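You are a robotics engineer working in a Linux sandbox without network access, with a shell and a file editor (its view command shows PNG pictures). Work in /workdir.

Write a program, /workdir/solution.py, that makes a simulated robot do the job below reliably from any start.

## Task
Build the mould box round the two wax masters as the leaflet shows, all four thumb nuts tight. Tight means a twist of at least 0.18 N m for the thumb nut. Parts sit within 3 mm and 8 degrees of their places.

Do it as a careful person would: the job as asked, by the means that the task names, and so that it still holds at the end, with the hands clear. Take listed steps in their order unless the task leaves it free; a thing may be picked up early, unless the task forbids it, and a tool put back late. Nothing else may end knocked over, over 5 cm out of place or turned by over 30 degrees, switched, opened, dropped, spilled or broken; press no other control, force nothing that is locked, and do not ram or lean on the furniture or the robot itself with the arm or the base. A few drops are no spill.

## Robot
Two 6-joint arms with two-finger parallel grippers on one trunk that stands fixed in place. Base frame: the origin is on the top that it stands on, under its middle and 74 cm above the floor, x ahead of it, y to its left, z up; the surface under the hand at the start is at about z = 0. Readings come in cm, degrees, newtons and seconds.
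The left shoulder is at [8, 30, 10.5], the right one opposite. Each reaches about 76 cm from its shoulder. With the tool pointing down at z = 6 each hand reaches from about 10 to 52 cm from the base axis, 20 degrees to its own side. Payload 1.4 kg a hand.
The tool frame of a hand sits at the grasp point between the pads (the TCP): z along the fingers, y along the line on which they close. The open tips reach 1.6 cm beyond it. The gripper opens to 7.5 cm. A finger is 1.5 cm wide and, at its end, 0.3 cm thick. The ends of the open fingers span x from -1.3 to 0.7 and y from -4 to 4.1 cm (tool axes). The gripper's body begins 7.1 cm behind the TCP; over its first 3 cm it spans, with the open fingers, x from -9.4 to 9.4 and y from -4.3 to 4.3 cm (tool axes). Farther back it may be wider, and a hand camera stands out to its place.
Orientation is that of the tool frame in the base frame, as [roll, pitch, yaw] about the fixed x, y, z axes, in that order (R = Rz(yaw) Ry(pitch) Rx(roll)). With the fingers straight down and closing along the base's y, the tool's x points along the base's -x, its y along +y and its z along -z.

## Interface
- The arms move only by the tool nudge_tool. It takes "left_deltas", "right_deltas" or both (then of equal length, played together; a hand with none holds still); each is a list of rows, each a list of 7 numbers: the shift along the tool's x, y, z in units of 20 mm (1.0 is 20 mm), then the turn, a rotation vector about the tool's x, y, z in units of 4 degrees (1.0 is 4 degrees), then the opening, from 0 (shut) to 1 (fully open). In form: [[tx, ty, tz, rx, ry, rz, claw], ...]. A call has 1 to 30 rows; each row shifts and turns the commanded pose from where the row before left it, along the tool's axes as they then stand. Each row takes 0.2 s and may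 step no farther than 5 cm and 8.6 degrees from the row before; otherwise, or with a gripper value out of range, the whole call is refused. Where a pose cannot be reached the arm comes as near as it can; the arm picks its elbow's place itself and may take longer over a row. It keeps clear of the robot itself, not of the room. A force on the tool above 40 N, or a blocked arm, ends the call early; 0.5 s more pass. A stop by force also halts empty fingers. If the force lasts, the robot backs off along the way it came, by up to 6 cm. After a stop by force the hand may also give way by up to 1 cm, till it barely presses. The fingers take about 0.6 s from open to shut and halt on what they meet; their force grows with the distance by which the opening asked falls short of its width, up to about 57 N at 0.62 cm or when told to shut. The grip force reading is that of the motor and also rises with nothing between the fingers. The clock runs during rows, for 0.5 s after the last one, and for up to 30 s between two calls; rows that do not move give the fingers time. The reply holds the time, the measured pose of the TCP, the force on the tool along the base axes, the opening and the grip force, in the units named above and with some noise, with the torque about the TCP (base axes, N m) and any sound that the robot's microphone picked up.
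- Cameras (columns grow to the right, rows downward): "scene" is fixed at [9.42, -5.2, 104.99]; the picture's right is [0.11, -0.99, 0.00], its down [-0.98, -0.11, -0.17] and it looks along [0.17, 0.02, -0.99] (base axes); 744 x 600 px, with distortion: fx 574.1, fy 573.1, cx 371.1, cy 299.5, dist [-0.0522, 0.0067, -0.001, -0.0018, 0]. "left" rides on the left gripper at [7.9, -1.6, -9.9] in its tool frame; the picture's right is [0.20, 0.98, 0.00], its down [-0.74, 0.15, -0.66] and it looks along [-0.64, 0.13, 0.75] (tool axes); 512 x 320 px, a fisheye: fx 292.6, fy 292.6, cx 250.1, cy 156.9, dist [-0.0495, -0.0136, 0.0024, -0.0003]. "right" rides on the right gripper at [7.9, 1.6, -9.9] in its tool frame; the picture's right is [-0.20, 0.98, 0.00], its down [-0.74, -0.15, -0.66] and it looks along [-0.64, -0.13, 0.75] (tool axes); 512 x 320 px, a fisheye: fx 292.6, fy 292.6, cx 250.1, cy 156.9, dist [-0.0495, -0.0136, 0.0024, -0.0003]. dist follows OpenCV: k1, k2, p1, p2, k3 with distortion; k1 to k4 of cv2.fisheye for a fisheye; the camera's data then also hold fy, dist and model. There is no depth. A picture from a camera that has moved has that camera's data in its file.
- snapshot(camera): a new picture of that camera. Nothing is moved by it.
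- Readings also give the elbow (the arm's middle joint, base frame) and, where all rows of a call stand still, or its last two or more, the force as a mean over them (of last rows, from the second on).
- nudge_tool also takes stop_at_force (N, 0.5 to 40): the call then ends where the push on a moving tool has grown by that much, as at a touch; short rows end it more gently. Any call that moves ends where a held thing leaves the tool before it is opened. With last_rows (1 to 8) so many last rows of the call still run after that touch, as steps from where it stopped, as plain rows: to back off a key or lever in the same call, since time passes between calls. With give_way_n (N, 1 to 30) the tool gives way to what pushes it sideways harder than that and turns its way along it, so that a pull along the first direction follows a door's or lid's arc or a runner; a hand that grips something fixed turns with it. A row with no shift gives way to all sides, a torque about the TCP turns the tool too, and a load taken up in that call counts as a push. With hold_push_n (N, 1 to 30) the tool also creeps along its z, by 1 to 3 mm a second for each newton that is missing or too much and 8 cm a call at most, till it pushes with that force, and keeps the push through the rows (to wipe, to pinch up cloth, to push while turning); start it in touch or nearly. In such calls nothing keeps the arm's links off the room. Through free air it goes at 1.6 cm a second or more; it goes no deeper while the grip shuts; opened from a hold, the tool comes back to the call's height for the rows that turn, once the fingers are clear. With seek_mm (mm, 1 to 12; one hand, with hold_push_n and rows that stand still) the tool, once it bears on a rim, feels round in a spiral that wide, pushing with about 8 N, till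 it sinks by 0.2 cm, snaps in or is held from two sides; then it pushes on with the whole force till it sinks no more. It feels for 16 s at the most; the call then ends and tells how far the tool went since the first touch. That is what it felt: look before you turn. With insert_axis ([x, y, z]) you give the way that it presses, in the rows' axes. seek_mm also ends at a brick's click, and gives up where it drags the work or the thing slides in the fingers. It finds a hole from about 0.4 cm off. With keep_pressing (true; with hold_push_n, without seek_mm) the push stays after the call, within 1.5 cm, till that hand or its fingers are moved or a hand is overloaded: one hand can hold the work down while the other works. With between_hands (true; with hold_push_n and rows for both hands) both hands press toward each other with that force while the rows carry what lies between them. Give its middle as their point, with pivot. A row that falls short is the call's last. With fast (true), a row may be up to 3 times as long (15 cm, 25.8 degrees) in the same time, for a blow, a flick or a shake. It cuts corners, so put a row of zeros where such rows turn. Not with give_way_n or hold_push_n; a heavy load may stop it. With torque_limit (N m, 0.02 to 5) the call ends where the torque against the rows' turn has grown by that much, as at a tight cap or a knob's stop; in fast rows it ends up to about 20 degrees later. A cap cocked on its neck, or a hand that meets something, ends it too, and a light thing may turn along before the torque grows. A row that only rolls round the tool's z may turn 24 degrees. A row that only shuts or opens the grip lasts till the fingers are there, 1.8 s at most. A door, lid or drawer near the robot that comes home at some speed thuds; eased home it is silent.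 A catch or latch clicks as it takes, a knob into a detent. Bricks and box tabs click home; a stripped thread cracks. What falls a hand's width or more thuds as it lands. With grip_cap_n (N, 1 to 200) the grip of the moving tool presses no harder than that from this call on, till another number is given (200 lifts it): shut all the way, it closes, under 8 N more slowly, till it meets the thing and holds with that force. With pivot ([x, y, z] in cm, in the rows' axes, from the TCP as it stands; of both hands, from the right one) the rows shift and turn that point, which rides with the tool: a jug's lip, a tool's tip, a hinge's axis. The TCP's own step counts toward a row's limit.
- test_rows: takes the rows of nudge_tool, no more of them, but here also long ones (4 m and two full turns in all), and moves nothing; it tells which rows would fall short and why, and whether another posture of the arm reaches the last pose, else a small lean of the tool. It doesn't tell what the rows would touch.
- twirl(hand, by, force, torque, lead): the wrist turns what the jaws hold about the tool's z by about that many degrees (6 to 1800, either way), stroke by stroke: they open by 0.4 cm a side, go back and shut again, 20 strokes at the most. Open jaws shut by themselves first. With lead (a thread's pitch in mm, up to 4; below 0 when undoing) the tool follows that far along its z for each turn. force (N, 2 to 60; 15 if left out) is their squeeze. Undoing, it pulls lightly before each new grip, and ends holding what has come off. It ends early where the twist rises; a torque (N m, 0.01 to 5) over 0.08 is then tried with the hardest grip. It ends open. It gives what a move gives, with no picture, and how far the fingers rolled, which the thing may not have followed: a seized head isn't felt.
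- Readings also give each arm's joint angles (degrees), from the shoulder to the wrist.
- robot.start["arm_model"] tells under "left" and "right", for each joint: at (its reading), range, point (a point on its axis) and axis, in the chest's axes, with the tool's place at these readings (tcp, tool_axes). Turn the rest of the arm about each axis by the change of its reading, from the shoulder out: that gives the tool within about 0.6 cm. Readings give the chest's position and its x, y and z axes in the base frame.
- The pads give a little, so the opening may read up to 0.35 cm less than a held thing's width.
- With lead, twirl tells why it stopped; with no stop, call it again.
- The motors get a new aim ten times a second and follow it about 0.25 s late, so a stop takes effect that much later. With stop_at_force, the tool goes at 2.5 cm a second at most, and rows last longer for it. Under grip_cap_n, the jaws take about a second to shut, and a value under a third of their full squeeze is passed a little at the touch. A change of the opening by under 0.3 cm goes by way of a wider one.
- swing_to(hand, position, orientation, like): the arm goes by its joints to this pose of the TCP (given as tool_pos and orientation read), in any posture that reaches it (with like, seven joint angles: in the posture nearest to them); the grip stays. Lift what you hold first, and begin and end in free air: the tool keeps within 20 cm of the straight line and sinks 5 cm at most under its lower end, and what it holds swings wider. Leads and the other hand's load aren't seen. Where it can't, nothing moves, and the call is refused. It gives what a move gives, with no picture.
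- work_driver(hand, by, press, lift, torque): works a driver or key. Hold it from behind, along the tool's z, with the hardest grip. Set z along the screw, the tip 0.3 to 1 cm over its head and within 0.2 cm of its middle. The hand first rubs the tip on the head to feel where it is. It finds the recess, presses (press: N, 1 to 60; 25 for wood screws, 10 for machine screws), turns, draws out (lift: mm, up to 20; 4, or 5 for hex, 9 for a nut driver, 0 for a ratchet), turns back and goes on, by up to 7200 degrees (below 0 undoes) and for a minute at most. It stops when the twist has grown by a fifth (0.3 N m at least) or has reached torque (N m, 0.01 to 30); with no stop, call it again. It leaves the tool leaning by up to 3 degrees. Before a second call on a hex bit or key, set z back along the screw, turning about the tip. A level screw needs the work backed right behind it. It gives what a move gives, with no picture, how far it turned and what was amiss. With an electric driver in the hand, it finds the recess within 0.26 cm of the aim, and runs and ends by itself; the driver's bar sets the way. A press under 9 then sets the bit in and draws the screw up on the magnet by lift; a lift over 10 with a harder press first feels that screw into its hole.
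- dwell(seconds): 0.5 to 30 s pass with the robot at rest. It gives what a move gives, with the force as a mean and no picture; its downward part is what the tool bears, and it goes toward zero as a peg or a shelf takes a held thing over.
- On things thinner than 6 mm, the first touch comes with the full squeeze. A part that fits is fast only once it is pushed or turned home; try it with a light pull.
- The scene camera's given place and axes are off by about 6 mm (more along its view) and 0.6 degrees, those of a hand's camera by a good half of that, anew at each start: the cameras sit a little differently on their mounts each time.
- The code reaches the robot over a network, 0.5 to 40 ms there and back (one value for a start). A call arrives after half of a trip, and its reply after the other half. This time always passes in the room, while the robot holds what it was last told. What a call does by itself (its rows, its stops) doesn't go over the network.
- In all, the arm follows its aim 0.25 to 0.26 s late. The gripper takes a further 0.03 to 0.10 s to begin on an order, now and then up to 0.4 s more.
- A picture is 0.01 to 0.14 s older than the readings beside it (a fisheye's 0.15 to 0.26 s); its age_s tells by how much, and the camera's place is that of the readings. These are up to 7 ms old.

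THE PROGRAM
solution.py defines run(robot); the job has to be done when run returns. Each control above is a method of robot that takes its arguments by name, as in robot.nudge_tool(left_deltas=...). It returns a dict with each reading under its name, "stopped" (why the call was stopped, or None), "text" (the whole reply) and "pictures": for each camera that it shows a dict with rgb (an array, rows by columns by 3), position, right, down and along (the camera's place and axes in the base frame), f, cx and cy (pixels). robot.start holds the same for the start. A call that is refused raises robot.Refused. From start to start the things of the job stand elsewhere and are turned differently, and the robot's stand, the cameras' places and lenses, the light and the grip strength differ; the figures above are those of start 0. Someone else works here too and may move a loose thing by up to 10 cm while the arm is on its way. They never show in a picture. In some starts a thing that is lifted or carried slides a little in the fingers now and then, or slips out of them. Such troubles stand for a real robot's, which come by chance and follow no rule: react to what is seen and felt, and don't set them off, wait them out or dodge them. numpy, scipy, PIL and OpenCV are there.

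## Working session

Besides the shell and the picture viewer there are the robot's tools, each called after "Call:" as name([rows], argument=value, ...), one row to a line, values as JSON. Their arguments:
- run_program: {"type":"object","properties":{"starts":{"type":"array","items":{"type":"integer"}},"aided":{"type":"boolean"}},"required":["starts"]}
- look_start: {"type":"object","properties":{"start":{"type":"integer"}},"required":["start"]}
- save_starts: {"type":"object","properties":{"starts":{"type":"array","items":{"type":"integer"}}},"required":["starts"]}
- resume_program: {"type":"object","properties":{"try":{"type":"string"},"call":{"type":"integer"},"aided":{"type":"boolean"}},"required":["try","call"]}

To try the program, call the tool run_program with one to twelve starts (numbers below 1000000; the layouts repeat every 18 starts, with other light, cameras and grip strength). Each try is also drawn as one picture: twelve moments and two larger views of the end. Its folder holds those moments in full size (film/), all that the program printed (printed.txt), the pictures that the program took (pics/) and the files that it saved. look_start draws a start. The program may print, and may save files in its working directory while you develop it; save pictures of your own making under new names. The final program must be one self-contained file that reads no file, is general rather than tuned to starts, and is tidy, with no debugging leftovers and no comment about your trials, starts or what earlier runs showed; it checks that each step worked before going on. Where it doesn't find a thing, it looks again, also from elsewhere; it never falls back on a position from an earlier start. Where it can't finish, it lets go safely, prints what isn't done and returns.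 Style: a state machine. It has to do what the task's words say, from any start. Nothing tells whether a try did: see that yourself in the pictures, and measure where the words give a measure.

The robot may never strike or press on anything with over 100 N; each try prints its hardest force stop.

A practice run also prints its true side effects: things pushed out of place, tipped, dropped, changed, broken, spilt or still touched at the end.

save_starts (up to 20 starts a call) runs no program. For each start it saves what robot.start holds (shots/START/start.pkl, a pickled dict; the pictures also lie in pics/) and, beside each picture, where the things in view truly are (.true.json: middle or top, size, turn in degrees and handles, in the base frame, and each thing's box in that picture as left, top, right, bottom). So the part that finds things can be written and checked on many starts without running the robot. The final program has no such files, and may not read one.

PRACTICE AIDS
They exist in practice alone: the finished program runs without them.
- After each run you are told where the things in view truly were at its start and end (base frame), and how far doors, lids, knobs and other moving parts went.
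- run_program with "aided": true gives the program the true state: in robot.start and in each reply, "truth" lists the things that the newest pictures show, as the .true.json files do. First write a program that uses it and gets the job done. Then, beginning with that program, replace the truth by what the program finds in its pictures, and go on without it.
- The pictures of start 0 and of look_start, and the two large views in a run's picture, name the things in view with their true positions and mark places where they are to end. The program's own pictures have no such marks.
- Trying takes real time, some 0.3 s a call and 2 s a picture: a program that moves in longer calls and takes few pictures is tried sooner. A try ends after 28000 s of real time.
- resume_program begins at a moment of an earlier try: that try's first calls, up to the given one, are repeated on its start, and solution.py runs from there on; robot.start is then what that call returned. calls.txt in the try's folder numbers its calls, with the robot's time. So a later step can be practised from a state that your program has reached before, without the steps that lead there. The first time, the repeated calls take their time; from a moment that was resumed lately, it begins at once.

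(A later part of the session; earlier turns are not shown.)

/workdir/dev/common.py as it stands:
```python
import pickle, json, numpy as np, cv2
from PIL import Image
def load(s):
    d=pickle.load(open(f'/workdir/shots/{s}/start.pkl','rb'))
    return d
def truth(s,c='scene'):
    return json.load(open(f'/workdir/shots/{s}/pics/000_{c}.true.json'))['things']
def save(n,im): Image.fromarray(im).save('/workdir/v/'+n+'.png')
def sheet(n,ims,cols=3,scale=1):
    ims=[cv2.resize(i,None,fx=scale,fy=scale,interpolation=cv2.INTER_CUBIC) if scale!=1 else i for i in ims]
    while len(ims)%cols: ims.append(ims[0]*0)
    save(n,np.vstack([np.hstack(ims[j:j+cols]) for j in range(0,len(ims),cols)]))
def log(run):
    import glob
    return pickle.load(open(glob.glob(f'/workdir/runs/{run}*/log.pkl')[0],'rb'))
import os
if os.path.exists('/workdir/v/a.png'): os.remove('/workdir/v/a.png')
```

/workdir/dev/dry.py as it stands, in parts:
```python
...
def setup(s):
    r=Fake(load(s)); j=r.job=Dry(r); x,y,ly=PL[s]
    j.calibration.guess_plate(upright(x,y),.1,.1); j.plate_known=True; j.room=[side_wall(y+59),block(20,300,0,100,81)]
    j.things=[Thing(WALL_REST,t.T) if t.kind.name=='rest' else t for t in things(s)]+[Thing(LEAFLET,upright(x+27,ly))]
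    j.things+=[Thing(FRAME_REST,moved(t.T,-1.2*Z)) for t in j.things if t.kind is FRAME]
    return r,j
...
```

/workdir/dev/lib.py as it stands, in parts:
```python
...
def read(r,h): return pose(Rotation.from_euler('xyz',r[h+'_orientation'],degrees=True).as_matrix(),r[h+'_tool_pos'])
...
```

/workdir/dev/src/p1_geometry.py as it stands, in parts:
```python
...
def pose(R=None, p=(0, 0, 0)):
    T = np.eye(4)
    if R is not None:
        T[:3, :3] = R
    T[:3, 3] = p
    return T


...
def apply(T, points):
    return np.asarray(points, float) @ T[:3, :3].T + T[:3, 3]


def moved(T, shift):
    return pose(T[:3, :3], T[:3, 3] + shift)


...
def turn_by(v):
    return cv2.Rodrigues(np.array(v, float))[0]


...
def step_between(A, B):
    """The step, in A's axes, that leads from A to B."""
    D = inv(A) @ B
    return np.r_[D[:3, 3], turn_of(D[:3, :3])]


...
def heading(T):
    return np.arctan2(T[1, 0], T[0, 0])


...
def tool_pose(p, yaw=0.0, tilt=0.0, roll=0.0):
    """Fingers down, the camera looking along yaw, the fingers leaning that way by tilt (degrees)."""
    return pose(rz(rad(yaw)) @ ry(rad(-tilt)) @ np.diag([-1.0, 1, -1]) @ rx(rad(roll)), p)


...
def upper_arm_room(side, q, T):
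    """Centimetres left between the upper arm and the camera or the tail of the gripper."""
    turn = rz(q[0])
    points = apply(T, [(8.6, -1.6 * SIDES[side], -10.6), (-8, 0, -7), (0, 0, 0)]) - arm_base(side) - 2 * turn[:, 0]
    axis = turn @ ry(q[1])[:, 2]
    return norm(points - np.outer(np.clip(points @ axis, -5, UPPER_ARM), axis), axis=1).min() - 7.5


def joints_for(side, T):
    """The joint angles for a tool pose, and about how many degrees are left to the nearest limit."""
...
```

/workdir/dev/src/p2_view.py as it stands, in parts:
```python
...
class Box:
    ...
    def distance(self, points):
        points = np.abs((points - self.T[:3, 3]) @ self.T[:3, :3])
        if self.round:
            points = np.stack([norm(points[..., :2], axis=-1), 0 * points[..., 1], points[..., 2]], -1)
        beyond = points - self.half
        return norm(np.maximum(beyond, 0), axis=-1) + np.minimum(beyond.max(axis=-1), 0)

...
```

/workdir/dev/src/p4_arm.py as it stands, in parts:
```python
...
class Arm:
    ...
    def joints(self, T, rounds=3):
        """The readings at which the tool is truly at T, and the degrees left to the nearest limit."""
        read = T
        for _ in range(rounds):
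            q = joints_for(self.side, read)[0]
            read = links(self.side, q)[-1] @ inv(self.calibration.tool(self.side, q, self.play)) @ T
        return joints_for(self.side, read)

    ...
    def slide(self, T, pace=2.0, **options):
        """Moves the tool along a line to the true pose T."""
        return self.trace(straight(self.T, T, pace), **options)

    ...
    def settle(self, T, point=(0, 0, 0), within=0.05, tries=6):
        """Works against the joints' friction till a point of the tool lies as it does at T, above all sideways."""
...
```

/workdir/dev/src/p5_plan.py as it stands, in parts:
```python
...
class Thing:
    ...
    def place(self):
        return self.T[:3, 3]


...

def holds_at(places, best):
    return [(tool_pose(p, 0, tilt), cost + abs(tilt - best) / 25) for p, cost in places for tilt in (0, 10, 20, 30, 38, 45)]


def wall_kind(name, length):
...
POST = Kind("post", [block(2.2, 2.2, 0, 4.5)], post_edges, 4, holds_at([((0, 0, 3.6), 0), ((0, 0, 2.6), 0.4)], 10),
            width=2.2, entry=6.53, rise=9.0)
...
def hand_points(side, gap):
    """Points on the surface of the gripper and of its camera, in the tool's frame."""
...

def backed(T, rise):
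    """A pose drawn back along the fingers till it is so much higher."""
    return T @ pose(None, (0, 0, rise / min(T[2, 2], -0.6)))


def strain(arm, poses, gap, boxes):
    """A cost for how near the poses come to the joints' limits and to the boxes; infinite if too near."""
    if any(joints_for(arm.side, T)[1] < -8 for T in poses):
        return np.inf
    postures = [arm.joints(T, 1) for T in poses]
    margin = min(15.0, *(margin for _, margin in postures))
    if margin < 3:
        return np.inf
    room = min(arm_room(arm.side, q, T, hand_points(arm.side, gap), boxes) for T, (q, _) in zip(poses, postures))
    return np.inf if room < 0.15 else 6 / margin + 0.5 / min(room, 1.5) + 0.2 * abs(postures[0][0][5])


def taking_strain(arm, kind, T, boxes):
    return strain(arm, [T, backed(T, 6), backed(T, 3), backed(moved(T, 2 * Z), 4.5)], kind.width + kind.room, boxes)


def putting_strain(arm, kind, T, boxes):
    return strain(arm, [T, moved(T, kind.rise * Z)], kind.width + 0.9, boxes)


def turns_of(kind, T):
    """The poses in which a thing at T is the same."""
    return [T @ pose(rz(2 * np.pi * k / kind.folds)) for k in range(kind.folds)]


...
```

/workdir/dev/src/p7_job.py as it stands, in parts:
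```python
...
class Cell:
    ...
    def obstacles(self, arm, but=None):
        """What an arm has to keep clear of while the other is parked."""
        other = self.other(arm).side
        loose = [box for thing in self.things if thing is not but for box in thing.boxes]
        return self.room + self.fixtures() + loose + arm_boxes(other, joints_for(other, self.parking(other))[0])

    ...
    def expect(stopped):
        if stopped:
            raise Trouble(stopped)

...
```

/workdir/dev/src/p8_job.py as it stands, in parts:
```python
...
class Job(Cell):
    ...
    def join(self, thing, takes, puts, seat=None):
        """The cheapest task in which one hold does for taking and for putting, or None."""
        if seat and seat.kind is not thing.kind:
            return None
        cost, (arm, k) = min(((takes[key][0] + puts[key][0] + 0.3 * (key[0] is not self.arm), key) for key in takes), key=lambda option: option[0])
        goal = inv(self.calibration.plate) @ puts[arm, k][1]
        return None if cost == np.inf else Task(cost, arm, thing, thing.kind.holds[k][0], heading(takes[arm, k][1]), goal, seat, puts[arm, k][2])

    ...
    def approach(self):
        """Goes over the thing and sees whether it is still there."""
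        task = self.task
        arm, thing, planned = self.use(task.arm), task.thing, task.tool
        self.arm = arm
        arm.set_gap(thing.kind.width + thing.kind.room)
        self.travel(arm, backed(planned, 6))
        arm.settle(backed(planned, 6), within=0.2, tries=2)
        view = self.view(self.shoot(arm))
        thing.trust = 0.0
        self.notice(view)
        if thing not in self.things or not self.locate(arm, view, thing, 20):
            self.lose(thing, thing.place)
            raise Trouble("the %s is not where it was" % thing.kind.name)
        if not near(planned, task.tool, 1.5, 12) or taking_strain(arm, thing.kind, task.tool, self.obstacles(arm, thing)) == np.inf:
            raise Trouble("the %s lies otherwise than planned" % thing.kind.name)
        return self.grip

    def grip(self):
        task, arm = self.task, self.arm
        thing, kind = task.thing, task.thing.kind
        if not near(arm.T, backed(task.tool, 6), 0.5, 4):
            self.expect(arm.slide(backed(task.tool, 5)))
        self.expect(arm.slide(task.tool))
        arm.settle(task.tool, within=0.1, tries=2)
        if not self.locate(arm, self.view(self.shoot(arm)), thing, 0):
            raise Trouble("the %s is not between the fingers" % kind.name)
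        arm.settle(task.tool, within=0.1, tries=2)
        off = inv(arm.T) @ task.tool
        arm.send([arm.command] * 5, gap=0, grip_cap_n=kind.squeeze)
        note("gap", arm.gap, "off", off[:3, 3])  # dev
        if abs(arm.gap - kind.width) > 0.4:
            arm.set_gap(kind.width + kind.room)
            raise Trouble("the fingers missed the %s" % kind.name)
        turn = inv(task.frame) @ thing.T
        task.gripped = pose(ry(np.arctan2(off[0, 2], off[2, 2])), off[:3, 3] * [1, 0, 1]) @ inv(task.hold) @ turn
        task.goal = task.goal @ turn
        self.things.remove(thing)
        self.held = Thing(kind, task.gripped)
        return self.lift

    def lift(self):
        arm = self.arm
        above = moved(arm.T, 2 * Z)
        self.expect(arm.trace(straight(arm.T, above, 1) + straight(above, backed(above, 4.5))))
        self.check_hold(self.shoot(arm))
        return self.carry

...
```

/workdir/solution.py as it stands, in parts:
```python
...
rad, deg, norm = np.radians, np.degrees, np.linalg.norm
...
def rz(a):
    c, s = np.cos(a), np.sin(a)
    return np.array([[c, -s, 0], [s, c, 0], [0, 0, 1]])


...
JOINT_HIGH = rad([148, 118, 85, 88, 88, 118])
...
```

```bash
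cd /workdir/dev; cat src/p2_view.py; cat dry.py; cat e1.py
```

```text
# ======================================================================================
# Pictures, and the fitting of edge models to them
# ======================================================================================

# How lightness, greenness and warmth change across an edge, from the inside out.
OPPONENTS = np.array([(1 / 3, -1, 1), (1 / 3, 2, 0), (1 / 3, -1, -1)], np.float32)
ANY, LIGHTER, DARKER, GREENER = (0, 0, 0), (1, 0, 0), (-1, 0, 0), (0, 1, 0)
WARMER, COOLER = (0, 0, 0.5), (0, 0, -0.5)


def sample(image, uv):
    flat = uv.reshape(len(uv), -1, 2).astype(np.float32)
    values = cv2.remap(image, flat[..., 0], flat[..., 1], cv2.INTER_LINEAR, borderMode=cv2.BORDER_REPLICATE)
    return values.reshape(uv.shape[:-1] + image.shape[2:])


class View:
    """A fisheye picture with the camera's pose T, and boxes that hide what lies behind them."""

    def __init__(self, picture, T, hiders=()):
        self.T, self.hiders = T, list(hiders)
        self.focal = np.array([picture["f"], picture.get("fy", picture["f"])])
        self.centre = np.array([picture["cx"], picture["cy"]])
        self.bend = np.array(picture["dist"][:4])
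        self.rgb = picture["rgb"]
        self.smooth = cv2.GaussianBlur(self.rgb.astype(np.float32), (0, 0), 0.5) + 10
        self.colour = np.log(self.smooth) @ OPPONENTS
        self.open = np.zeros(self.rgb.shape[:2], np.uint8)
        self.open[3:-3, 3:-3] = 1

    @cached_property
    def tints(self):
        return tints(self)

    def widening(self, angle):
        return np.polyval(np.r_[self.bend[::-1], 1], angle * angle)

    def project(self, points, T=np.eye(4)):
        """The pixels of points that are given in the frame T."""
        c = apply(inv(self.T) @ T, points)
        off = np.hypot(c[..., 0], c[..., 1]) + 1e-9
        angle = np.minimum(np.arctan2(off, c[..., 2]), 1.5)
        return c[..., :2] * (angle * self.widening(angle) / off)[..., None] * self.focal + self.centre

    def rays(self, uv):
        m = (np.asarray(uv, float) - self.centre) / self.focal
        off = norm(m, axis=-1) + 1e-9
        angle = off
        for _ in range(10):
            angle = off / self.widening(angle)
        return np.concatenate([m * (np.sin(angle) / off)[..., None], np.cos(angle)[..., None]], -1) @ self.T[:3, :3].T

    def on_level(self, uv, z):
        """Where the pixels' rays meet the height z."""
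        rays = self.rays(uv)
        return self.T[:3, 3] + rays * ((z - self.T[2, 3]) / np.minimum(rays[..., 2:], -1e-3))

    def shows(self, uv):
        u, v = np.moveaxis(np.rint(uv).astype(int), -1, 0)
        return self.open[np.clip(v, 0, self.open.shape[0] - 1), np.clip(u, 0, self.open.shape[1] - 1)] > 0

    def cover(self, corners, T, margin=3):
        """Leaves out the pixels of a convex body."""
        hull = cv2.convexHull(np.rint(self.project(corners, T)).astype(np.int32))
        cv2.fillConvexPoly(self.open, hull, 0)
        cv2.polylines(self.open, [hull], True, 0, 2 * margin + 1)


def edges_at(points, along, outward, change):
    """Rows of: a point of an edge, the edge's direction, its outer side, and the change of colour."""
    return np.hstack([np.broadcast_to(np.asarray(a, float), np.shape(points)) for a in (points, along, outward, change)])


def line(a, b, outward, change, pitch=0.25):
    a, b = np.array(a, float), np.array(b, float)
    count = max(1, round(norm(b - a) / pitch))
    return edges_at(a + np.outer((np.arange(count) + 0.5) / count, b - a), (b - a) / norm(b - a), outward, change)


def ring(centre, radius, change, count=24):
    angle = (np.arange(count) + 0.5) / count * 2 * np.pi
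    out = np.c_[np.cos(angle), np.sin(angle), 0 * angle]
    return edges_at(centre + radius * out, np.cross(Z, out), out, change)


def flanks(x, y, radius, low, high, eye, change, pitch=0.15):
    """The two outlines of an upright cylinder."""
    towards = np.arctan2(eye[1] - y, eye[0] - x)
    half = np.arccos(min(1.0, radius / np.hypot(eye[0] - x, eye[1] - y)))
    outs = [rz(towards + side * half)[:, 0] for side in (-1, 1)]
    return np.vstack([line((x, y, low) + radius * o, (x, y, high) + radius * o, o, change, pitch) for o in outs])


def turned(edges, T):
    return np.hstack([apply(T, edges[:, :3]), edges[:, 3:6] @ T[:3, :3].T, edges[:, 6:9] @ T[:3, :3].T, edges[:, 9:]])


def facing(edges, eye):
    return np.sum((eye - edges[:, :3]) * edges[:, 6:9], axis=1) > 0


@dataclass
class Box:
    T: np.ndarray
    half: np.ndarray
    round: bool = False

    @cached_property
    def bounds(self):
        extent = np.abs(self.T[:3, :3]) @ self.half
        return self.T[:3, 3] - extent, self.T[:3, 3] + extent

    def distance(self, points):
        points = np.abs((points - self.T[:3, 3]) @ self.T[:3, :3])
        if self.round:
            points = np.stack([norm(points[..., :2], axis=-1), 0 * points[..., 1], points[..., 2]], -1)
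        beyond = points - self.half
        return norm(np.maximum(beyond, 0), axis=-1) + np.minimum(beyond.max(axis=-1), 0)

    def hides(self, points, eye):
        points, eye = apply(inv(self.T), points), apply(inv(self.T), eye)
        way = np.where(np.abs(eye - points) < 1e-9, 1e-9, eye - points)
        a, b = (0.03 - self.half - points) / way, (self.half - 0.03 - points) / way
        enter, leave = np.minimum(a, b).max(axis=-1), np.maximum(a, b).min(axis=-1)
        return (leave > np.maximum(enter, 0)) & (enter < 1)

    def at(self, T):
        return Box(T @ self.T, self.half, self.round)

    def points(self, pitch=1.0):
        axes = [np.linspace(-h, h, int(2 * h / pitch) + 2) for h in self.half]
        points = np.stack(np.meshgrid(*axes), -1).reshape(-1, 3)
        if self.round:
            points[:, :2] *= np.minimum(1, self.half[0] / (norm(points[:, :2], axis=1, keepdims=True) + 1e-9))
        return apply(self.T, points)


def block(length, width, low, high, x=0.0, y=0.0):
    return Box(upright(x, y, (low + high) / 2), np.array([length, width, high - low]) / 2)


def drum(diameter, low, high, x=0.0, y=0.0):
    return Box(upright(x, y, (low + high) / 2), np.array([diameter, diameter, high - low]) / 2, True)


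def unhidden(points, eye, boxes):
    free = np.ones(len(points), bool)
    for box in boxes:
        free &= ~box.hides(points, eye)
    return free


class Outline:
    """The edges of a model at pose T that the view should show, in pixels."""

    def __init__(self, view, model, T, hiders=()):
        edges = model(apply(inv(T), view.T[:3, 3]))
        self.total = len(edges)
        free = view.shows(view.project(edges[:, :3], T)) & unhidden(apply(T, edges[:, :3]), view.T[:3, 3], hiders)
        edges = edges[free]
        self.view, self.points, self.change = view, edges[:, :3], edges[:, 9:]
        self.uv = view.project(self.points, T)
        along = view.project(self.points + 0.02 * edges[:, 3:6], T) - self.uv
        self.along = along / (norm(along, axis=1, keepdims=True) + 1e-9)
        across = self.along[:, ::-1] * [-1, 1]
        outward = view.project(self.points + 0.02 * edges[:, 6:9], T) - self.uv
        self.across = across * np.where(np.sum(outward * across, axis=1, keepdims=True) < 0, -1, 1)

    def contrast(self, difference):
        """How strongly colour differences, (edges, places, 3), speak for these edges."""
        return np.where(self.change.any(axis=1)[:, None], np.einsum("epc,ec->ep", difference, self.change),
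                        0.7 * norm(difference, axis=2))

    def best_shift(self, reach):
        """The shift in pixels that lays the outline best on the picture, and its mean contrast (0 to 1)."""
        steps = np.arange(-reach, reach + 0.1, 1.5)
        shifts = np.stack(np.meshgrid(steps, steps), -1).reshape(-1, 2)
        places, side = self.uv[:, None] + shifts, 1.5 * self.across[:, None]
        contrast = self.contrast(sample(self.view.colour, places + side) - sample(self.view.colour, places - side))
        score = (np.clip(contrast / 0.15, -0.3, 1) * self.view.shows(places)).mean(axis=0)
        return shifts[score.argmax()], score.max()

    def find(self, reach):
        """For each edge point the matching pixel across it, and how far it can be trusted."""
        steps = np.arange(-reach - 1.5, reach + 1.6, 0.5)
        places = self.uv[:, None] + steps[:, None] * self.across[:, None]
        profile = sum(sample(self.view.smooth, places + k * self.along[:, None]) for k in (-1.2, 0, 1.2))
        contrast = self.contrast((profile[:, 3:] - profile[:, :-3]) / profile.mean(axis=1, keepdims=True) @ OPPONENTS)
        steps = (steps[3:] + steps[:-3])[1:-1] / 2
        before, here, after = contrast[:, :-2], contrast[:, 1:-1], contrast[:, 2:]
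        merit = (here >= after) * (here > before) * np.sqrt(np.clip(here, 0, 0.3)) * np.exp(-(steps / reach) ** 2)
        pick = np.arange(len(merit)), merit.argmax(axis=1)
        a, b, c = before[pick], here[pick], after[pick]
        offset = steps[pick[1]] + 0.5 * np.clip(0.5 * (a - c) / np.minimum(a - 2 * b + c, -1e-9), -0.5, 0.5)
        found = self.uv + offset[:, None] * self.across
        return found, (merit[pick] > 0) * self.view.shows(found) * np.clip((b - 0.025) / 0.06, 0, 1)

    def slopes(self, T):
        """Pixels that each edge moves across itself per step of the model."""
        here = self.view.project(self.points, T)
        g = np.stack([np.sum((self.view.project(self.points + 0.01 * e, T) - here) * self.across, axis=1)
                      for e in (X, Y, Z)], 1) / 0.01
        return np.hstack([g, np.cross(self.points, g)])


@dataclass
class Fit:
    T: np.ndarray
    information: np.ndarray = field(default_factory=lambda: np.zeros((6, 6)))
    pull: np.ndarray = field(default_factory=lambda: np.zeros(6))
    agreement: float = 0.0
    share: float = 0.0              # of the model's edges that are in view


def fit_edges(view, model, guess, doubt, search=0, reaches=(4, 2.5, 2), hiders=(), start=None):
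    """The pose of an edge model that suits both the picture and a guess with the covariance doubt.

    Blur makes a thing look a little thicker or thinner all round; that is fitted too, and left out."""
    prior = np.linalg.inv(doubt)
    T = guess if start is None else start
    fit, swell = Fit(T), 0.0
    for reach in ([None] if search else []) + list(reaches):
        outline = Outline(view, model, T, hiders)
        if len(outline.uv) < 8:
            return Fit(T)
        if reach is None:
            found, trust, slack = outline.uv + outline.best_shift(search)[0], np.ones(len(outline.uv)), 50.0
        else:
            (found, trust), slack = outline.find(reach), reach / 3
        for _ in range(4):
            miss = np.sum((found - view.project(outline.points, T)) * outline.across, axis=1)
            weight = trust / (1 + ((miss - swell) / slack) ** 2)
            J, share = outline.slopes(T), weight / (weight.sum() + 10)
            weighted = weight[:, None] * (J - share @ J)
            information, pull = weighted.T @ J, weighted.T @ miss
            step = np.linalg.solve(information + prior, pull + prior @ step_between(T, guess))
            T, swell = T @ step_by(step), np.clip(share @ (miss - J @ step), -0.7, 0.7)
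        agreement = np.mean(trust * np.exp(-(miss - swell) ** 2 / 2))
        fit = Fit(T, information, pull - information @ step, float(agreement), len(miss) / outline.total)
    return fit
from common import *
import lib,sys,time,traceback
from lib import *
from b1 import things
PL={0:(32.5,-5.5,-9.3),1:(32.5,-15.5,-5.8),2:(32.5,-15.5,-4.6),3:(32.5,4.5,4.5),4:(32.5,-5.5,-2),5:(32.5,-10.5,-11),6:(32.5,-.5,9),7:(27.5,-10.5,-4.5),8:(32.5,-5.5,-5),9:(32.5,4.5,7),10:(32.5,-5.5,-3),11:(27.5,-10.5,-9),12:(27.5,-.5,-2),13:(32.5,4.5,4.5),14:(32.5,-.5,0),15:(32.5,-.5,7),16:(32.5,4.5,7),17:(32.5,-5.5,-5.4)}
class Fake:
    class Refused(Exception): pass
    def __init__(s,st): s.start=st; s.T={h:read(st,h) for h in SIDES}; s.gap={h:7.5 for h in SIDES}; s.clock=0; s.n=0; s.pics=0
    def reply(s):
        r=dict(stopped=None,text='',clock=s.clock)
        for h,T in s.T.items(): r.update({h+'_tool_pos':T[:3,3],h+'_orientation':Rotation.from_matrix(T[:3,:3]).as_euler('xyz',degrees=True),h+'_finger_gap':s.gap[h],h+'_ft_force':np.zeros(3),h+'_ft_torque':np.zeros(3)})
        return r
    def nudge_tool(s,**k):
        for h in SIDES:
            for r in k.get(h+'_deltas',[]):
                f=3 if k.get('fast') else 1; assert norm(r[:3])*2<5*f and norm(r[3:6])*4<8.6*f
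                s.T[h]=s.T[h]@step_by(np.r_[np.array(r[:3])*2,rad(np.array(r[3:6])*4)]); s.clock+=.2
                s.gap[h]=r[6]*7.5 or (s.job.task.thing.kind.width if s.job.task else 2.5)
                if joints_for(h,s.T[h])[1]<-1: out.append('LIMIT:'+s.state)
        s.clock+=.5; s.n+=1; return s.reply()
    def snapshot(s,camera): s.pics+=1; return s.start
lib.FRICTION*=0
class Dry(Job):
    def view(s,*a): return View(s.robot.start['pictures']['left'],np.eye(4))
    def sight(s,*a): return True
    def locate(s,*a): return True
    def notice(s,*a): pass
    def check_hold(s,*a): pass
    def nut_height(s,*a): return None
    def start_thread(s,T):
        h=s.height; s.height=lambda:0; Job.start_thread(s,T); del s.height; return True
def note(*a):
    if a[0]=='task': out.append('%s%s%s/%s%s'%(a[1][0],a[3][0].upper(),a[4].split()[3],a[4].split()[1],'*' if a[-1]=='RELAY' else '')+('(%s)'%a[-2][6:] if a[1]=='nut' else ''))
    if a[0]=='spin': out.append('[%s%s:%d]'%(a[1][0].upper(),a[2][5:],a[3]-a[4]))
lib.note=note
def setup(s):
    r=Fake(load(s)); j=r.job=Dry(r); x,y,ly=PL[s]
    j.calibration.guess_plate(upright(x,y),.1,.1); j.plate_known=True; j.room=[side_wall(y+59),block(20,300,0,100,81)]
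    j.things=[Thing(WALL_REST,t.T) if t.kind.name=='rest' else t for t in things(s)]+[Thing(LEAFLET,upright(x+27,ly))]
    j.things+=[Thing(FRAME_REST,moved(t.T,-1.2*Z)) for t in j.things if t.kind is FRAME]
    return r,j
out=[]
for s in map(int,sys.argv[1:] if __name__=='__main__' else []):
    out=[]; t0=time.time(); r,j=setup(s)
    j.searches=9; st=j.choose; r.state='park'
    if j.missing(): j.steps=[[e for e in step if e.kind not in j.missing() or e is not [f for f in step if f.kind is e.kind][0]] for step in j.steps]
    try:
        for a in j.arms.values(): j.park(a)
        while st: r.state=st.__name__; st=j.step(st)
    except Exception: traceback.print_exc()
    print(s,' '.join(out),'| %ds %d calls %d pics cpu %d'%(r.clock,r.n,r.pics,time.time()-t0),flush=True)
from dry import *
for s in range(18):
    r,j=setup(s)
    for t in j.things:
        K=t.kind
        if not K.holds: continue
        ok={}
        for a in j.arms.values():
            bx=j.obstacles(a,t); P={tuple(h[:3,3]) for h,_ in K.holds}
            for tilt in (10,0,20,30,-10,-20,-30,38,45,52,60):
                c=min(taking_strain(a,K,T@tool_pose(p,0,tilt),bx) for T in turns_of(K,t.T) for p in P)
                if c<9: ok[a.side[0],tilt]=c
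                if c<2 and 0<=tilt<=30: break
            if any(c<2 and 0<=k[1]<=30 for k,c in ok.items()): break
        else: print(s,K.name,t.place[:2],' '.join('%s%d:%.1f'%(*k,c) for k,c in ok.items()))
```

```bash
cd /workdir/dev; cat e2.py; cat > e3.py <<'EOF'
from dry import *
r,j=setup(12)
t=[t for t in j.things if t.kind is POST and t.place[0]<16][0]
print(t.place,deg(heading(t.T)))
for a in j.arms.values():
    bx=j.obstacles(a,t)
    for name,b in (('all',bx),('noarm',bx[:-4])):
      for z in (3.6,2.6):
        for k,T in enumerate(turns_of(POST,t.T)):
          for dy in (0,-20,20):
            ok=[]
            for tilt in (-52,-45,-38,-30,-20,-10,0,10,20,30,38,45,52,60,70):
                c=taking_strain(a,POST,T@pose(rz(rad(dy)))@tool_pose((0,0,z),0,tilt),b)
                if c<9: ok.append('%d:%.1f'%(tilt,c))
            if ok: print(a.side,name,z,int(deg(heading(T))),dy,ok)
EOF
python3 e3.py
```

```text
from dry import *
print([(j['range']) for j in load(0)['arm_model']['left']['joints']] if 'joints' in load(0)['arm_model']['left'] else load(0)['arm_model']['left'])
for s,xy,ps in ((12,(14.2,31.5),[(0,0,3.6),(0,0,4.4)]),(15,(56.2,-25.9),[(-1.95,0,4.1),(0,0,4.1),(-4.5,0,4.1)]),(9,(15.3,33.3),[(0,0,1.9)])):
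    r,j=setup(s); t=min(j.things,key=lambda t:norm(t.place[:2]-xy)); K=t.kind; print(s,K.name,deg(heading(t.T)))
    for a in j.arms.values():
      bx=j.obstacles(a,t)
      for p in ps:
        for T in turns_of(K,t.T)[::1 if K.folds<9 else 3]:
          for ln in (0,6,-6):
            o=[]
            for tilt in (-52,-45,-38,-30,-20,-10,0,10,20,30,45,60,70,80):
                U=T@tool_pose(p,0,tilt,ln); m=[a.joints(W,1) for W in (U,moved(U,1.5*Z),backed(U,5))]
                if m[0][1]>1:
                    c=[arm_room(a.side,q,W,hand_points(a.side,K.width+K.room),bx) for (q,_),W in zip(m,(U,moved(U,1.5*Z),backed(U,5)))]
                    if c[0]>0: o.append('%d:(%d %d %d|%.1f)'%(tilt,m[0][1],m[1][1],m[2][1],min(c)))
            if o: print('  ',a.side[0],p,'yaw %d lean %d'%(deg(heading(T)),ln),' '.join(o))
[14.2 31.5  0. ] 20.0
```

```bash
cd /workdir; ls shots/12 shots/12/pics 2>/dev/null | head -20; cat dev/harness.py; cat dev/build.py
```

```text
shots/12:
pics
start.pkl

shots/12/pics:
000_left.json
000_left.png
000_left.true.json
000_right.json
000_right.png
000_right.true.json
000_scene.json
000_scene.png
000_scene.true.json
"""development only: logs calls, checkpoints the job at each change of state"""
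import pickle,glob,os,time,json,traceback
import numpy as np
class Rec:
    def __init__(s,robot,base=0): s.r=robot; s.start=robot.start; s.Refused=robot.Refused; s.n=base; s.job=None; s.state=''; s.f=open('log.pkl','wb'); s.clock=0
    def __getattr__(s,n):
        f=getattr(s.r,n)
        def g(**k):
            r=f(**k); s.n+=1; s.clock=r.get('clock',s.clock); j=s.job
            e=dict(n=s.n,call=n,args=k,r={a:b for a,b in r.items() if a!='pictures'},state=s.state)
            if j is not None:
                H=getattr(j,'held',None); e['held']=H and (H.kind.name,H.T); e['plate']=j.calibration.plate
                if n=='snapshot' and k['camera'] in j.arms:
                    a=j.arms[k['camera']]; p=r['pictures'][a.side]; p['call']=s.n; p['run']=os.getcwd(); os.makedirs('own',exist_ok=True); np.save('own/%d.npy'%s.n,p['rgb'])
                    e.update(pic={a:b for a,b in p.items() if a!='rgb'},h=a.side,T=a.T,mount=a.mount,gap=a.gap,q=a.q,play=a.play,things=[(t.kind.name,t.T) for t in j.things])
                elif n!='snapshot': e['before']={h:a.T for h,a in j.arms.items()}
            pickle.dump(e,s.f); s.f.flush()
            if r.get('stopped'): s.note('  >>',str(r['stopped'])[:150])
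            extra=[l for l in r['text'].split('\n') if n!='snapshot' and l and not l.startswith(('clock','left_','right_','chest','stops so far','left joints','right joints','stopped'))]
            if extra: s.note('  >>',' '.join(extra)[:120])
            return r
        return g
def rgb_of(p):
    return np.load('%s/own/%d.npy'%(p['run'],p['call']))
def dump(job,name,G):
    kinds={id(v):k for k,v in G.items() if type(v).__name__=='Kind'}
    class P(pickle.Pickler):
        def persistent_id(s,o):
            if isinstance(o,Rec): return ('robot',)
            if id(o) in kinds: return ('kind',kinds[id(o)])
            if isinstance(o,dict) and 'rgb' in o and 'call' in o: return ('pic',{a:b for a,b in o.items() if a!='rgb'})
            if isinstance(o,type) and G.get(o.__name__) is o: return ('class',o.__name__)
        def reducer_override(s,o):
            if G.get(type(o).__name__) is type(o): return (object.__new__,(type(o),),o.__dict__)
            return NotImplemented
    P(open(name,'wb')).dump(job)
def restore(name,G,robot=None):
    class U(pickle.Unpickler):
        def persistent_load(s,i):
            if i[0]=='robot': return robot
            if i[0] in('kind','class'): return G[i[1]]
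            return dict(i[1],rgb=rgb_of(i[1]))
    return U(open(name,'rb')).load()
def entries(run):
    f=open('/workdir/runs/%s/log.pkl'%run,'rb'); out=[]
    try:
        while 1: out.append(pickle.load(f))
    except Exception: return out
def picture_entries(run):
    return [e for e in entries(run) if 'pic' in e]
def with_rgb(e):
    return dict(e,pic=dict(e['pic'],rgb=rgb_of(e['pic'])))
def watch(G,robot,resume=None):
    """runs the job's states with logging; resume=(run,call)"""
    np.set_printoptions(precision=2,suppress=True,linewidth=200)
    r=Rec(robot,resume[1] if resume else 0); os.makedirs('ck',exist_ok=True); k=0
    tr=open('trace.txt','w')
    def note(*a): print(r.n,*a,file=tr,flush=True)
    G['note']=r.note=note
    if resume:
        name=sorted(glob.glob('/workdir/runs/%s/ck/%04d_*'%resume))[resume[2] if len(resume)>2 else -1] if len(resume)==2 else sorted(glob.glob('/workdir/runs/%s/ck/%04d_*_%s'%resume))[-1]
        job=restore(name,G,r); state=getattr(job,os.path.basename(name).split('_',2)[2])
    else: job=G['Job'](r); state=job.survey
    r.job=job
    try:
        while state:
            k+=1; r.state=state.__name__; note('==',r.state,'%.0f'%r.clock); dump(job,'ck/%04d_%03d_%s'%(r.n,k,r.state),G)
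            state=job.step(state) if hasattr(job,'step') else state()
    except Exception: print(traceback.format_exc()[-900:])
    dump(job,'ck/%04d_%03d_end'%(r.n,k+1),G); print('clock %.0f cpu %.0f calls %d'%(r.clock,time.process_time(),r.n))
import glob,sys
s=''.join(open(f).read() for f in sorted(glob.glob('/workdir/dev/src/p*.py')))
if len(sys.argv)>1 and sys.argv[1]=='dev':
    res=sys.argv[2] if len(sys.argv)>2 else 'None'
    s+="\n\ndef run(robot):\n    import sys; sys.path.insert(0,'/workdir/dev'); import harness; cv2.setNumThreads(1)\n    harness.watch(globals(),robot,%s)\n"%res
else: s=''.join(l for l in s.splitlines(True) if not l.rstrip().endswith('# dev'))
open('/workdir/solution.py','w').write(s)
```

View /workdir/shots/12/pics/000_scene.png

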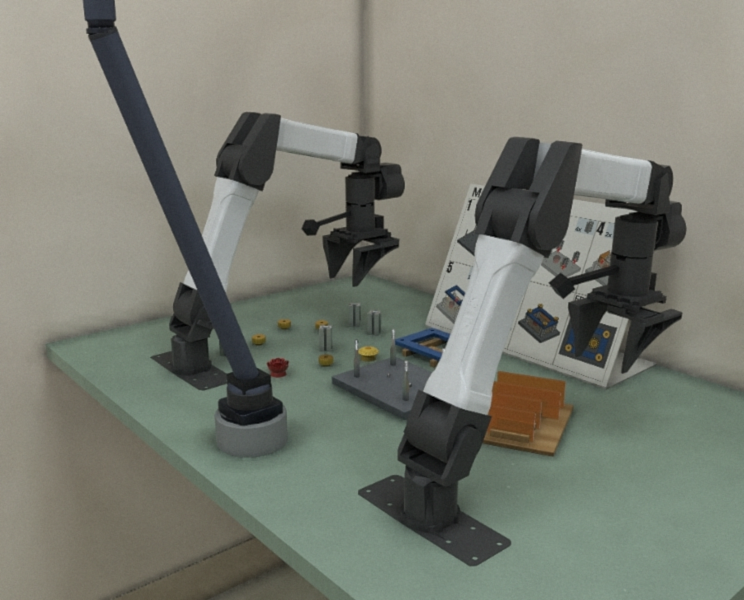

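```bash
cd /workdir/dev; cat > e3.py <<'EOF'
from dry import *
r,j=setup(12)
for t in j.things: print(t.kind.name,t.place,int(deg(heading(t.T))))
t=[t for t in j.things if t.kind is POST and t.place[0]<16][0]
for a in j.arms.values():
    bx=j.obstacles(a,t)
    for k,T in enumerate(turns_of(POST,t.T)):
        for tilt in (-45,-30,-20,-10,0,10,20,30,45,60):
            U=T@tool_pose((0,0,3.6),0,tilt); o=[]
            for W in (U,backed(U,4)):
                q,m=joints_for(a.side,W)
                P=apply(W,hand_points(a.side,4.2)); d=[b.distance(P).min() for b in bx]
                o.append('%s m%.0f ua%.1f room%.1f(%d)'%(deg(q).round(),m,upper_arm_room(a.side,q,W),min(d),np.argmin(d)))
            if joints_for(a.side,U)[1]>-25: print(a.side,int(deg(heading(T))),tilt,' | '.join(o))
EOF
python3 e3.py
```

```text
rose [16.2 17.9  0. ] 61
daisy [32.7 13.6  0. ] 98
post [29.6 22.3  0. ] -133
post [42.2 23.2  0. ] -57
post [14.2 31.5  0. ] 20
post [42.4 29.6  0. ] -134
long wall [ 38.7 -18.4   0.8] -63
long wall [ 35.  -20.2   0.8] -63
short wall [ 31.2 -22.1   0.8] -63
short wall [ 27.5 -24.    0.8] -63
frame [44.5  7.   1.2] -88
nut [21.6 32.8  0. ] 127
nut [25.  16.1  0. ] -25
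nut [35.6 31.7  0. ] -111
nut [30.4 37.3  0. ] -155
wall rest [ 33.1 -21.2   0. ] -63
leaflet [54.5 -2.   0. ] 0
frame rest [44.5  7.   0. ] -88
left 20 -45 [17. 19. 40. 76. -2. -2.] m-7 ua-1.8 room-0.2(29) | [17. 20. 26. 88. -2. -2.] m-0 ua0.2 room3.5(32)
left 20 -30 [16.  3. 46. 71. -2. -3.] m-11 ua-2.9 room1.5(4) | [16.  3. 35. 81. -2. -3.] m-4 ua-1.1 room3.8(4)
left 20 -20 [16. -8. 50. 68. -2. -4.] m-15 ua-3.6 room1.7(4) | [16. -8. 41. 78. -1. -4.] m-8 ua-2.0 room3.2(4)
left 20 -10 [ 15. -20.  54.  66.  -1.  -5.] m-17 ua-4.3 room1.7(4) | [ 15. -21.  45.  75.  -1.  -5.] m-12 ua-2.9 room2.7(4)
left 20 0 [ 14. -32.  58.  64.   0.  -6.] m-18 ua-4.5 room0.6(4) | [ 14. -33.  49.  74.   0.  -6.] m-15 ua-3.7 room2.3(4)
left 20 10 [ 12. -45.  61.  64.   1.  -8.] m-16 ua-4.0 room-1.3(4) | [ 11. -47.  53.  74.   2.  -9.] m-22 ua-5.4 room0.8(4)
left 20 20 [  8. -59.  65.  65.   4. -11.] m-13 ua-3.2 room-2.7(4) | [  5. -60.  55.  76.   5. -14.] m-27 ua-6.7 room-0.5(4)
left 20 30 [ -1. -73.  67.  68.  10. -18.] m-8 ua-1.9 room-2.8(4) | [-25. -71.  56.  82.  21. -41.] m-16 ua-3.9 room-1.6(4)
left 20 45 [ -87.  -63.   70.  100.   43. -114.] m-12 ua-1.8 room-2.9(4) | [-143.  -41.   61.  114.   12. -167.] m-49 ua-4.7 room-2.9(4)
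left 110 -45 [ 79.   4.  58.  68. -22. -23.] m2 ua0.6 room-1.3(4) | [ 85.   4.  46.  82. -18. -18.] m0 ua0.0 room0.4(4)
left 110 -30 [ 73. -15.  61.  68. -18. -34.] m1 ua0.2 room-1.8(4) | [ 78. -15.  51.  80. -15. -29.] m-3 ua-0.6 room-0.7(4)
left 110 -20 [ 66. -27.  62.  69. -14. -43.] m-1 ua-0.2 room-1.9(4) | [ 70. -27.  52.  80. -13. -38.] m-4 ua-1.0 room-1.0(4)
left 110 -10 [ 55. -37.  62.  71.  -8. -54.] m-3 ua-0.9 room-1.9(4) | [ 58. -37.  53.  80.  -8. -51.] m-7 ua-1.7 room-1.1(4)
left 110 0 [ 40. -44.  62.  72.   0. -70.] m-8 ua-1.9 room-1.9(4) | [ 40. -44.  53.  81.   0. -70.] m-12 ua-3.0 room-1.1(4)
left 110 10 [ 20. -46.  61.  75.  10. -90.] m-12 ua-3.0 room-1.9(4) | [ 15. -45.  52.  84.  10. -95.] m-17 ua-4.3 room-0.8(4)
left 110 20 [   0.  -42.   60.   78.   19. -111.] m-12 ua-3.0 room-1.9(4) | [  -8.  -39.   50.   88.   18. -120.] m-15 ua-3.7 room-0.7(4)
left 110 30 [ -16.  -32.   59.   82.   24. -130.] m-12 ua-2.2 room-1.7(4) | [ -25.  -29.   48.   93.   21. -139.] m-21 ua-2.2 room-0.3(4)
left -160 -45 [-148.  -16.   77.   74.    8.    8.] m-18 ua-4.5 room-4.0(4) | [-153.  -15.   64.   86.    5.    5.] m-22 ua-5.5 room-4.8(4)
left -160 -30 [-140.  -45.   74.   89.   10.   17.] m-18 ua-4.4 room-5.2(4) | [-147.  -40.   64.   95.    6.   11.] m-24 ua-5.9 room-4.5(4)
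left -160 -20 [-119.  -61.   71.   95.   13.   39.] m-20 ua-4.9 room-5.0(4) | [-135.  -54.   62.  101.    8.   23.] m-24 ua-5.9 room-3.5(4)
left -160 -10 [-34. -72.  67.  88.   8. 126.] m-21 ua-5.2 room-4.8(4) | [-58. -66.  58.  96.  10. 102.] m-19 ua-4.8 room-2.6(4)
left -70 -45 [-43.   9.  52.  70.  19.  20.] m-9 ua-2.3 room0.0(4) | [-48.  10.  40.  83.  15.  16.] m-6 ua-1.5 room1.5(4)
left -70 -30 [-39.  -8.  56.  68.  15.  28.] m-5 ua-1.2 room-0.4(4) | [-43.  -8.  46.  79.  13.  24.] m-4 ua-1.0 room0.8(4)
left -70 -20 [-34. -20.  58.  68.  12.  35.] m-4 ua-0.9 room-1.0(4) | [-37. -20.  49.  78.  11.  31.] m-4 ua-1.1 room0.1(4)
left -70 -10 [-26. -31.  60.  68.   7.  43.] m-6 ua-1.5 room-1.5(4) | [-29. -31.  51.  78.   7.  41.] m-8 ua-2.0 room-0.6(4)
left -70 0 [-15. -40.  61.  69.   0.  55.] m-9 ua-2.2 room-1.8(4) | [-15. -41.  52.  79.   0.  55.] m-13 ua-3.2 room-1.0(4)
left -70 10 [  1. -46.  61.  71.  -9.  71.] m-12 ua-3.0 room-1.9(4) | [  5. -46.  52.  81. -10.  75.] m-18 ua-4.5 room-1.1(4)
left -70 20 [ 21. -46.  61.  75. -20.  91.] m-12 ua-2.9 room-1.9(4) | [ 31. -44.  52.  86. -20. 102.] m-18 ua-4.4 room-1.0(4)
left -70 30 [ 41. -39.  61.  80. -28. 114.] m-8 ua-1.9 room-1.9(4) | [ 53. -35.  51.  92. -25. 127.] m-11 ua-2.8 room-0.8(4)
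left -70 45 [ 61. -22.  60.  86. -32. 141.] m-23 ua-0.5 room-1.8(4) | [ 74. -16.  48.  98. -25. 153.] m-35 ua-1.1 room-0.3(4)
right 20 45 [ 90.  75. -76.  73. -42.  63.] m-24 ua26.2 room-3.5(4) | [ 94.  70. -76.  80. -43.  68.] m-26 ua25.2 room-4.3(42)
right 20 60 [ 93.  77. -76.  63. -56.  59.] m-10 ua26.6 room-3.8(42) | [ 99.  73. -76.  75. -58.  69.] m-13 ua24.8 room-4.5(4)
right 110 30 [ 80.  73. -76.  67.  14. -26.] m-19 ua17.6 room-4.3(45) | [ 79.  68. -76.  72.  15. -27.] m-17 ua15.7 room-4.6(45)
right 110 45 [ 78.  59. -44.  35.  22. -24.] m9 ua24.1 room-3.1(45) | [ 76.  47. -32.  36.  23. -26.] m18 ua24.3 room-3.4(45)
right 110 60 [ 76.  48. -15.   2.  29. -19.] m35 ua31.2 room-2.5(42) | [ 72.  35.  -1.   2.  32. -21.] m52 ua30.8 room-0.4(42)
right -160 -45 [  96.   80.  -76.   72.  -43. -110.] m-11 ua24.8 room-4.0(4) | [ 100.   76.  -76.   80.  -44. -104.] m-14 ua23.4 room-4.8(4)
right -160 -30 [  93.   77.  -76.   80.  -29. -109.] m-21 ua24.6 room-5.2(4) | [  95.   73.  -76.   85.  -29. -107.] m-24 ua23.8 room-4.5(4)
```

```bash
cd /workdir/dev; python3 - <<'EOF'
import re
p='src/p5_plan.py'; s=open(p).read()
s=s.replace('''def holds_at(places, best):
    return [(tool_pose(p, 0, tilt), cost + abs(tilt - best) / 25) for p, cost in places for tilt in (0, 10, 20, 30, 38, 45)]
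''','''def holds_at(places, best):
    tilts = (-30, -20, -10, 0, 10, 20, 30, 38, 45, 52)
    return [(tool_pose(p, 0, tilt), cost + abs(tilt - best) / 25) for p, cost in places for tilt in tilts]
''')
s=s.replace('''def backed(T, rise):
    """A pose drawn back along the fingers till it is so much higher."""
    return T @ pose(None, (0, 0, rise / min(T[2, 2], -0.6)))
''','''def within_reach(arm, T):
    """The pose T, leaning outward as little as it takes where the wrist cannot bend so far."""
    for _ in range(3):
        q = arm.joints(T, 1)[0]
        excess = q[3] - JOINT_HIGH[3] + rad(4.5)
        if excess < rad(0.3):
            break
        T = pose(turn_by(-1.2 * excess * rz(q[0])[:, 1]) @ T[:3, :3], T[:3, 3])
    return T


def backed(arm, T, rise):
    """A pose drawn back along the fingers till it is so much higher."""
    return within_reach(arm, T @ pose(None, (0, 0, rise / min(T[2, 2], -0.6))))
''')
s=s.replace('''    if any(joints_for(arm.side, T)[1] < -8 for T in poses):
        return np.inf
    postures''','''    postures''')
s=s.replace('''    return strain(arm, [T, backed(T, 6), backed(T, 3), backed(moved(T, 2 * Z), 4.5)], kind.width + kind.room, boxes)
''','''    if joints_for(arm.side, T)[1] < -12:
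        return np.inf
    poses = [within_reach(arm, T), backed(arm, T, 6), backed(arm, T, 3), backed(arm, moved(T, 2 * Z), 4.5)]
    leaning = deg(norm(step_between(T, poses[0])[3:]))
    return np.inf if leaning > 11 else leaning / 3 + strain(arm, poses, kind.width + kind.room, boxes)
''')
s=s.replace('''    return strain(arm, [T, moved(T, kind.rise * Z)], kind.width + 0.9, boxes)
''','''    poses = [T, moved(T, kind.rise * Z)]
    return np.inf if any(joints_for(arm.side, T)[1] < -8 for T in poses) else strain(arm, poses, kind.width + 0.9, boxes)
''')
open(p,'w').write(s)
p='src/p8_job.py'; s=open(p).read()
s=s.replace('backed(planned, 6)','backed(arm, planned, 6)').replace('backed(task.tool, ','backed(arm, task.tool, ').replace('backed(above, 4.5)','backed(arm, above, 4.5)')
s=s.replace('''        self.expect(arm.slide(task.tool))
        arm.settle(task.tool, within=0.1, tries=2)
''','''        self.expect(arm.slide(within_reach(arm, task.tool)))
        arm.settle(within_reach(arm, task.tool), within=0.1, tries=2)
''').replace('''        arm.settle(task.tool, within=0.1, tries=2)
        off''','''        arm.settle(within_reach(arm, task.tool), within=0.1, tries=2)
        off''').replace("above = moved(arm.T, 2 * Z)","above = within_reach(arm, moved(arm.T, 2 * Z))")
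open(p,'w').write(s)
EOF
(timeout 550 python3 dry.py 0 1 2 3 4 5 6 7 8 > o1.txt 2>&1 &  timeout 550 python3 dry.py 9 10 11 12 13 14 15 16 17 > o2.txt 2>&1; wait); cat o1.txt o2.txt | cut -c1-600
```

```text
The mould box is built and its nuts are tight.
0 rL10/2.4 dL19/3.0 pL10/2.0 pR10/2.1 pR19/2.1 pL19/2.5 lR10/2.8 sR10/2.6 lR19/2.6 sR10/2.8 fL19/2.6 nR0/2.7(239) [R0:239] nL10/3.1(200) [L10:200] nL19/3.6(140) [L10:119] nR38/4.7(160) [R0:240] | 1191s 504 calls 94 pics cpu 40
The mould box is built and its nuts are tight.
1 dR10/3.0 rR10/4.3 pR19/2.2 pR19/2.2 pR10/2.3 pR19/2.4 lR10/2.3 lR10/2.3 sR10/2.5 sR10/2.6 fR10/2.5 nR0/2.0(239) [R0:239] nR0/2.3(239) [R0:239] nR30/3.7(160) [R10:200] nL19/4.1(120) [R0:240] | 1167s 469 calls 94 pics cpu 41
The mould box is built and its nuts are tight.
2 rL30/3.0 dR0/3.7 pR10/1.7 pL19/2.4 pL30/2.8 pR30/2.8 lR10/2.2 lR19/2.4 sR10/2.5 sR10/2.6 fR19/2.4 nR0/2.3(239) [R0:239] nR0/2.7(239) [R0:239] nL19/4.1(120) [R0:240] nR45/4.2(160) [R10:200] | 1158s 475 calls 94 pics cpu 39
The mould box is built and its nuts are tight.
3 rL10/2.3 dL10/2.6 pL10/1.8 pL10/2.0 pL10/2.0 pL19/2.3 lR10/2.4 lR19/2.1 sR10/2.5 sL19/2.8 fL19/2.6 nL0/2.1(239) [L0:240] nL10/2.7(200) [L0:240] nL10/2.8(180) [R0:240] nL30/4.2(140) [L19:140] | 1173s 482 calls 94 pics cpu 35
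The mould box is built and its nuts are tight.
4 rL10/2.3 pR10/2.2 pL10/2.5 pL19/2.2 pL19/2.6 lR10/2.5 lR10/2.2 sR19/2.5 sR10/2.9 fR19/2.4 nR0/2.4(239) [R0:239] nR10/2.5(220) [R0:240] nL10/2.9(200) [L10:200] nL19/3.6(140) [L10:119] | 1172s 487 calls 88 pics cpu 36
The mould box is built and its nuts are tight.
5 rL19/2.7 dR10/4.6 pR10/1.8 pR30/2.5 pL19/2.5 pL38/3.0 lR10/2.6 lR19/2.5 sR10/2.5 sR10/2.6 fR19/2.4 nR0/2.3(239) [R0:240] nR0/2.5(239) [R0:239] nR0/2.7(239) [R0:240] nR30/3.8(160) [R10:170] | 1175s 480 calls 94 pics cpu 38
The mould box is built and its nuts are tight.
6 rL10/2.4 dL10/2.6 pL10/1.8 pL19/2.2 pL10/2.2 pR19/2.5 lR10/2.2 lR19/2.4 sR10/2.6 sR19/2.7 fR19/2.4 nR0/2.0(239) [R0:240] nL0/2.4(239) [L0:239] nL10/2.9(180) [L10:180] nL38/4.2(140) [R10:180] | 1178s 486 calls 94 pics cpu 41
The mould box is built and its nuts are tight.
7 rL10/2.4 dR10/2.9 pR10/1.8 pR10/2.0 pL10/2.3 pR0/3.1 lR10/2.2 lR10/2.2 sR10/2.5 sR10/2.6 fR10/2.4 nR0/2.4(239) [R0:240] nR10/2.7(210) [R0:240] nR0/2.7(239) [R0:240] nL10/3.1(180) [R0:240] | 1163s 468 calls 94 pics cpu 50
The mould box is built and its nuts are tight.
8 rR10/2.7 dR19/6.3 pR10/1.8 pR10/2.1 pL10/2.2 pL19/2.2 lR10/2.7 sR10/2.6 lR19/2.7 sR19/2.7 fR19/2.3 nL10/3.1(200) [L10:200] nL19/3.6(140) [L10:119] nL38/4.2(140) [R0:239] nR38/4.0(160) [R0:240] | 1180s 500 calls 94 pics cpu 37
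The mould box is built and its nuts are tight.
9 rL10/2.3 dR10/3.0 pL10/2.1 pL10/1.9 pL10/2.0 pL19/2.3 lR10/2.4 lR19/2.1 sR10/2.5 sL45/3.7 fL19/2.7 nL0/2.1(239) [L0:240] nL10/2.8(180) [R0:240] nL10/3.4(210) [L0:240] nL30/4.1*(0) nL19/3.6(140) [L19:140] | 1208s 499 calls 98 pics cpu 50
The mould box is built and its nuts are tight.
10 rL10/2.4 dR10/4.9 pR10/1.8 pR10/1.9 pL10/2.2 pR19/2.6 lR10/2.2 lR10/2.2 sR10/2.6 sR10/2.7 fR19/2.4 nL10/3.0(200) [L10:200] nR30/4.0(170) [R0:240] nR38/4.1(160) [R0:239] | 960s 403 calls 87 pics cpu 37
The mould box is built and its nuts are tight.
11 rL10/2.5 dR0/3.6 pR10/2.2 pL10/2.2 pL19/2.2 pR30/2.8 lR10/2.2 lR10/2.2 sR10/2.5 sR10/2.6 fR10/2.4 nR0/2.1(239) [R0:240] nL10/3.1(180) [R0:240] nR45/4.3(149) [R0:240] | 943s 395 calls 87 pics cpu 35
Not done: post, long wall, long wall, short wall, short wall, frame, nut, nut, nut, nut
12 rL10/2.5 dL10/2.6 pL10/1.8 pL10/2.0 pL10/2.2 | 127s 75 calls 30 pics cpu 19
The mould box is built and its nuts are tight.
13 rL10/2.3 dL10/2.6 pL10/1.7 pL10/1.8 pL10/2.0 pL52/4.2 lR10/2.5 lR19/2.4 sR10/2.8 sR30/3.9 fR30/2.7 nL0/2.4(239) [L0:240] nL10/2.7(200) [L0:240] nL10/2.8(180) [R0:240] nL19/3.9(140) [L19:140] | 1178s 485 calls 94 pics cpu 37
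The mould box is built and its nuts are tight.
14 rL10/2.3 dL10/2.7 pL10/1.9 pL19/2.1 pL10/2.2 pR10/2.3 lR19/2.4 lR10/2.5 sR10/2.6 sR19/2.7 fR19/2.4 nR0/2.2(239) [R0:240] nL0/2.3(239) [L0:239] nL10/2.8(180) [L10:180] nL38/4.2(140) [R10:180] | 1170s 482 calls 94 pics cpu 41
The mould box is built and its nuts are tight.
15 rL10/2.3 dL10/2.6 pL10/1.9 pL10/2.2 pR10/2.3 pR19/2.2 lR19/2.6 sR19/2.8 sR19/3.0 lR30/3.7 fR19/2.3 nL0/2.3(239) [L0:239] nL10/2.8(180) [L10:180] nL19/3.6(140) [R0:240] nR19/3.8(160) [R10:180] | 1173s 484 calls 94 pics cpu 46
The mould box is built and its nuts are tight.
16 rL10/2.3 pL10/1.8 pL10/2.0 pL10/2.2 pL19/2.3 lR19/2.4 lR19/2.2 sR19/2.2 sR30/3.1 fR19/2.3 nL0/2.4(239) [L0:240] nL10/2.7(200) [L0:240] nL10/2.8(180) [R0:240] nL19/3.8(140) [L19:140] | 1151s 471 calls 88 pics cpu 40
The mould box is built and its nuts are tight.
17 rR10/2.6 dL45/4.9 pL10/2.0 pR10/2.1 pR10/1.9 pR19/2.3 lR10/2.2 lR10/2.4 sR10/2.6 sR10/2.7 fR19/2.4 nL10/3.1(200) [L10:200] nR0/3.5(239) [R0:239] nL19/3.8(140) [L10:119] nR38/4.3(160) [R0:240] | 1201s 501 calls 94 pics cpu 40
```

```bash
cd /workdir/dev; python3 build.py dev; python3 -c "
import ast;ast.parse(open('/workdir/solution.py').read())"
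```

```text
(no output)
```

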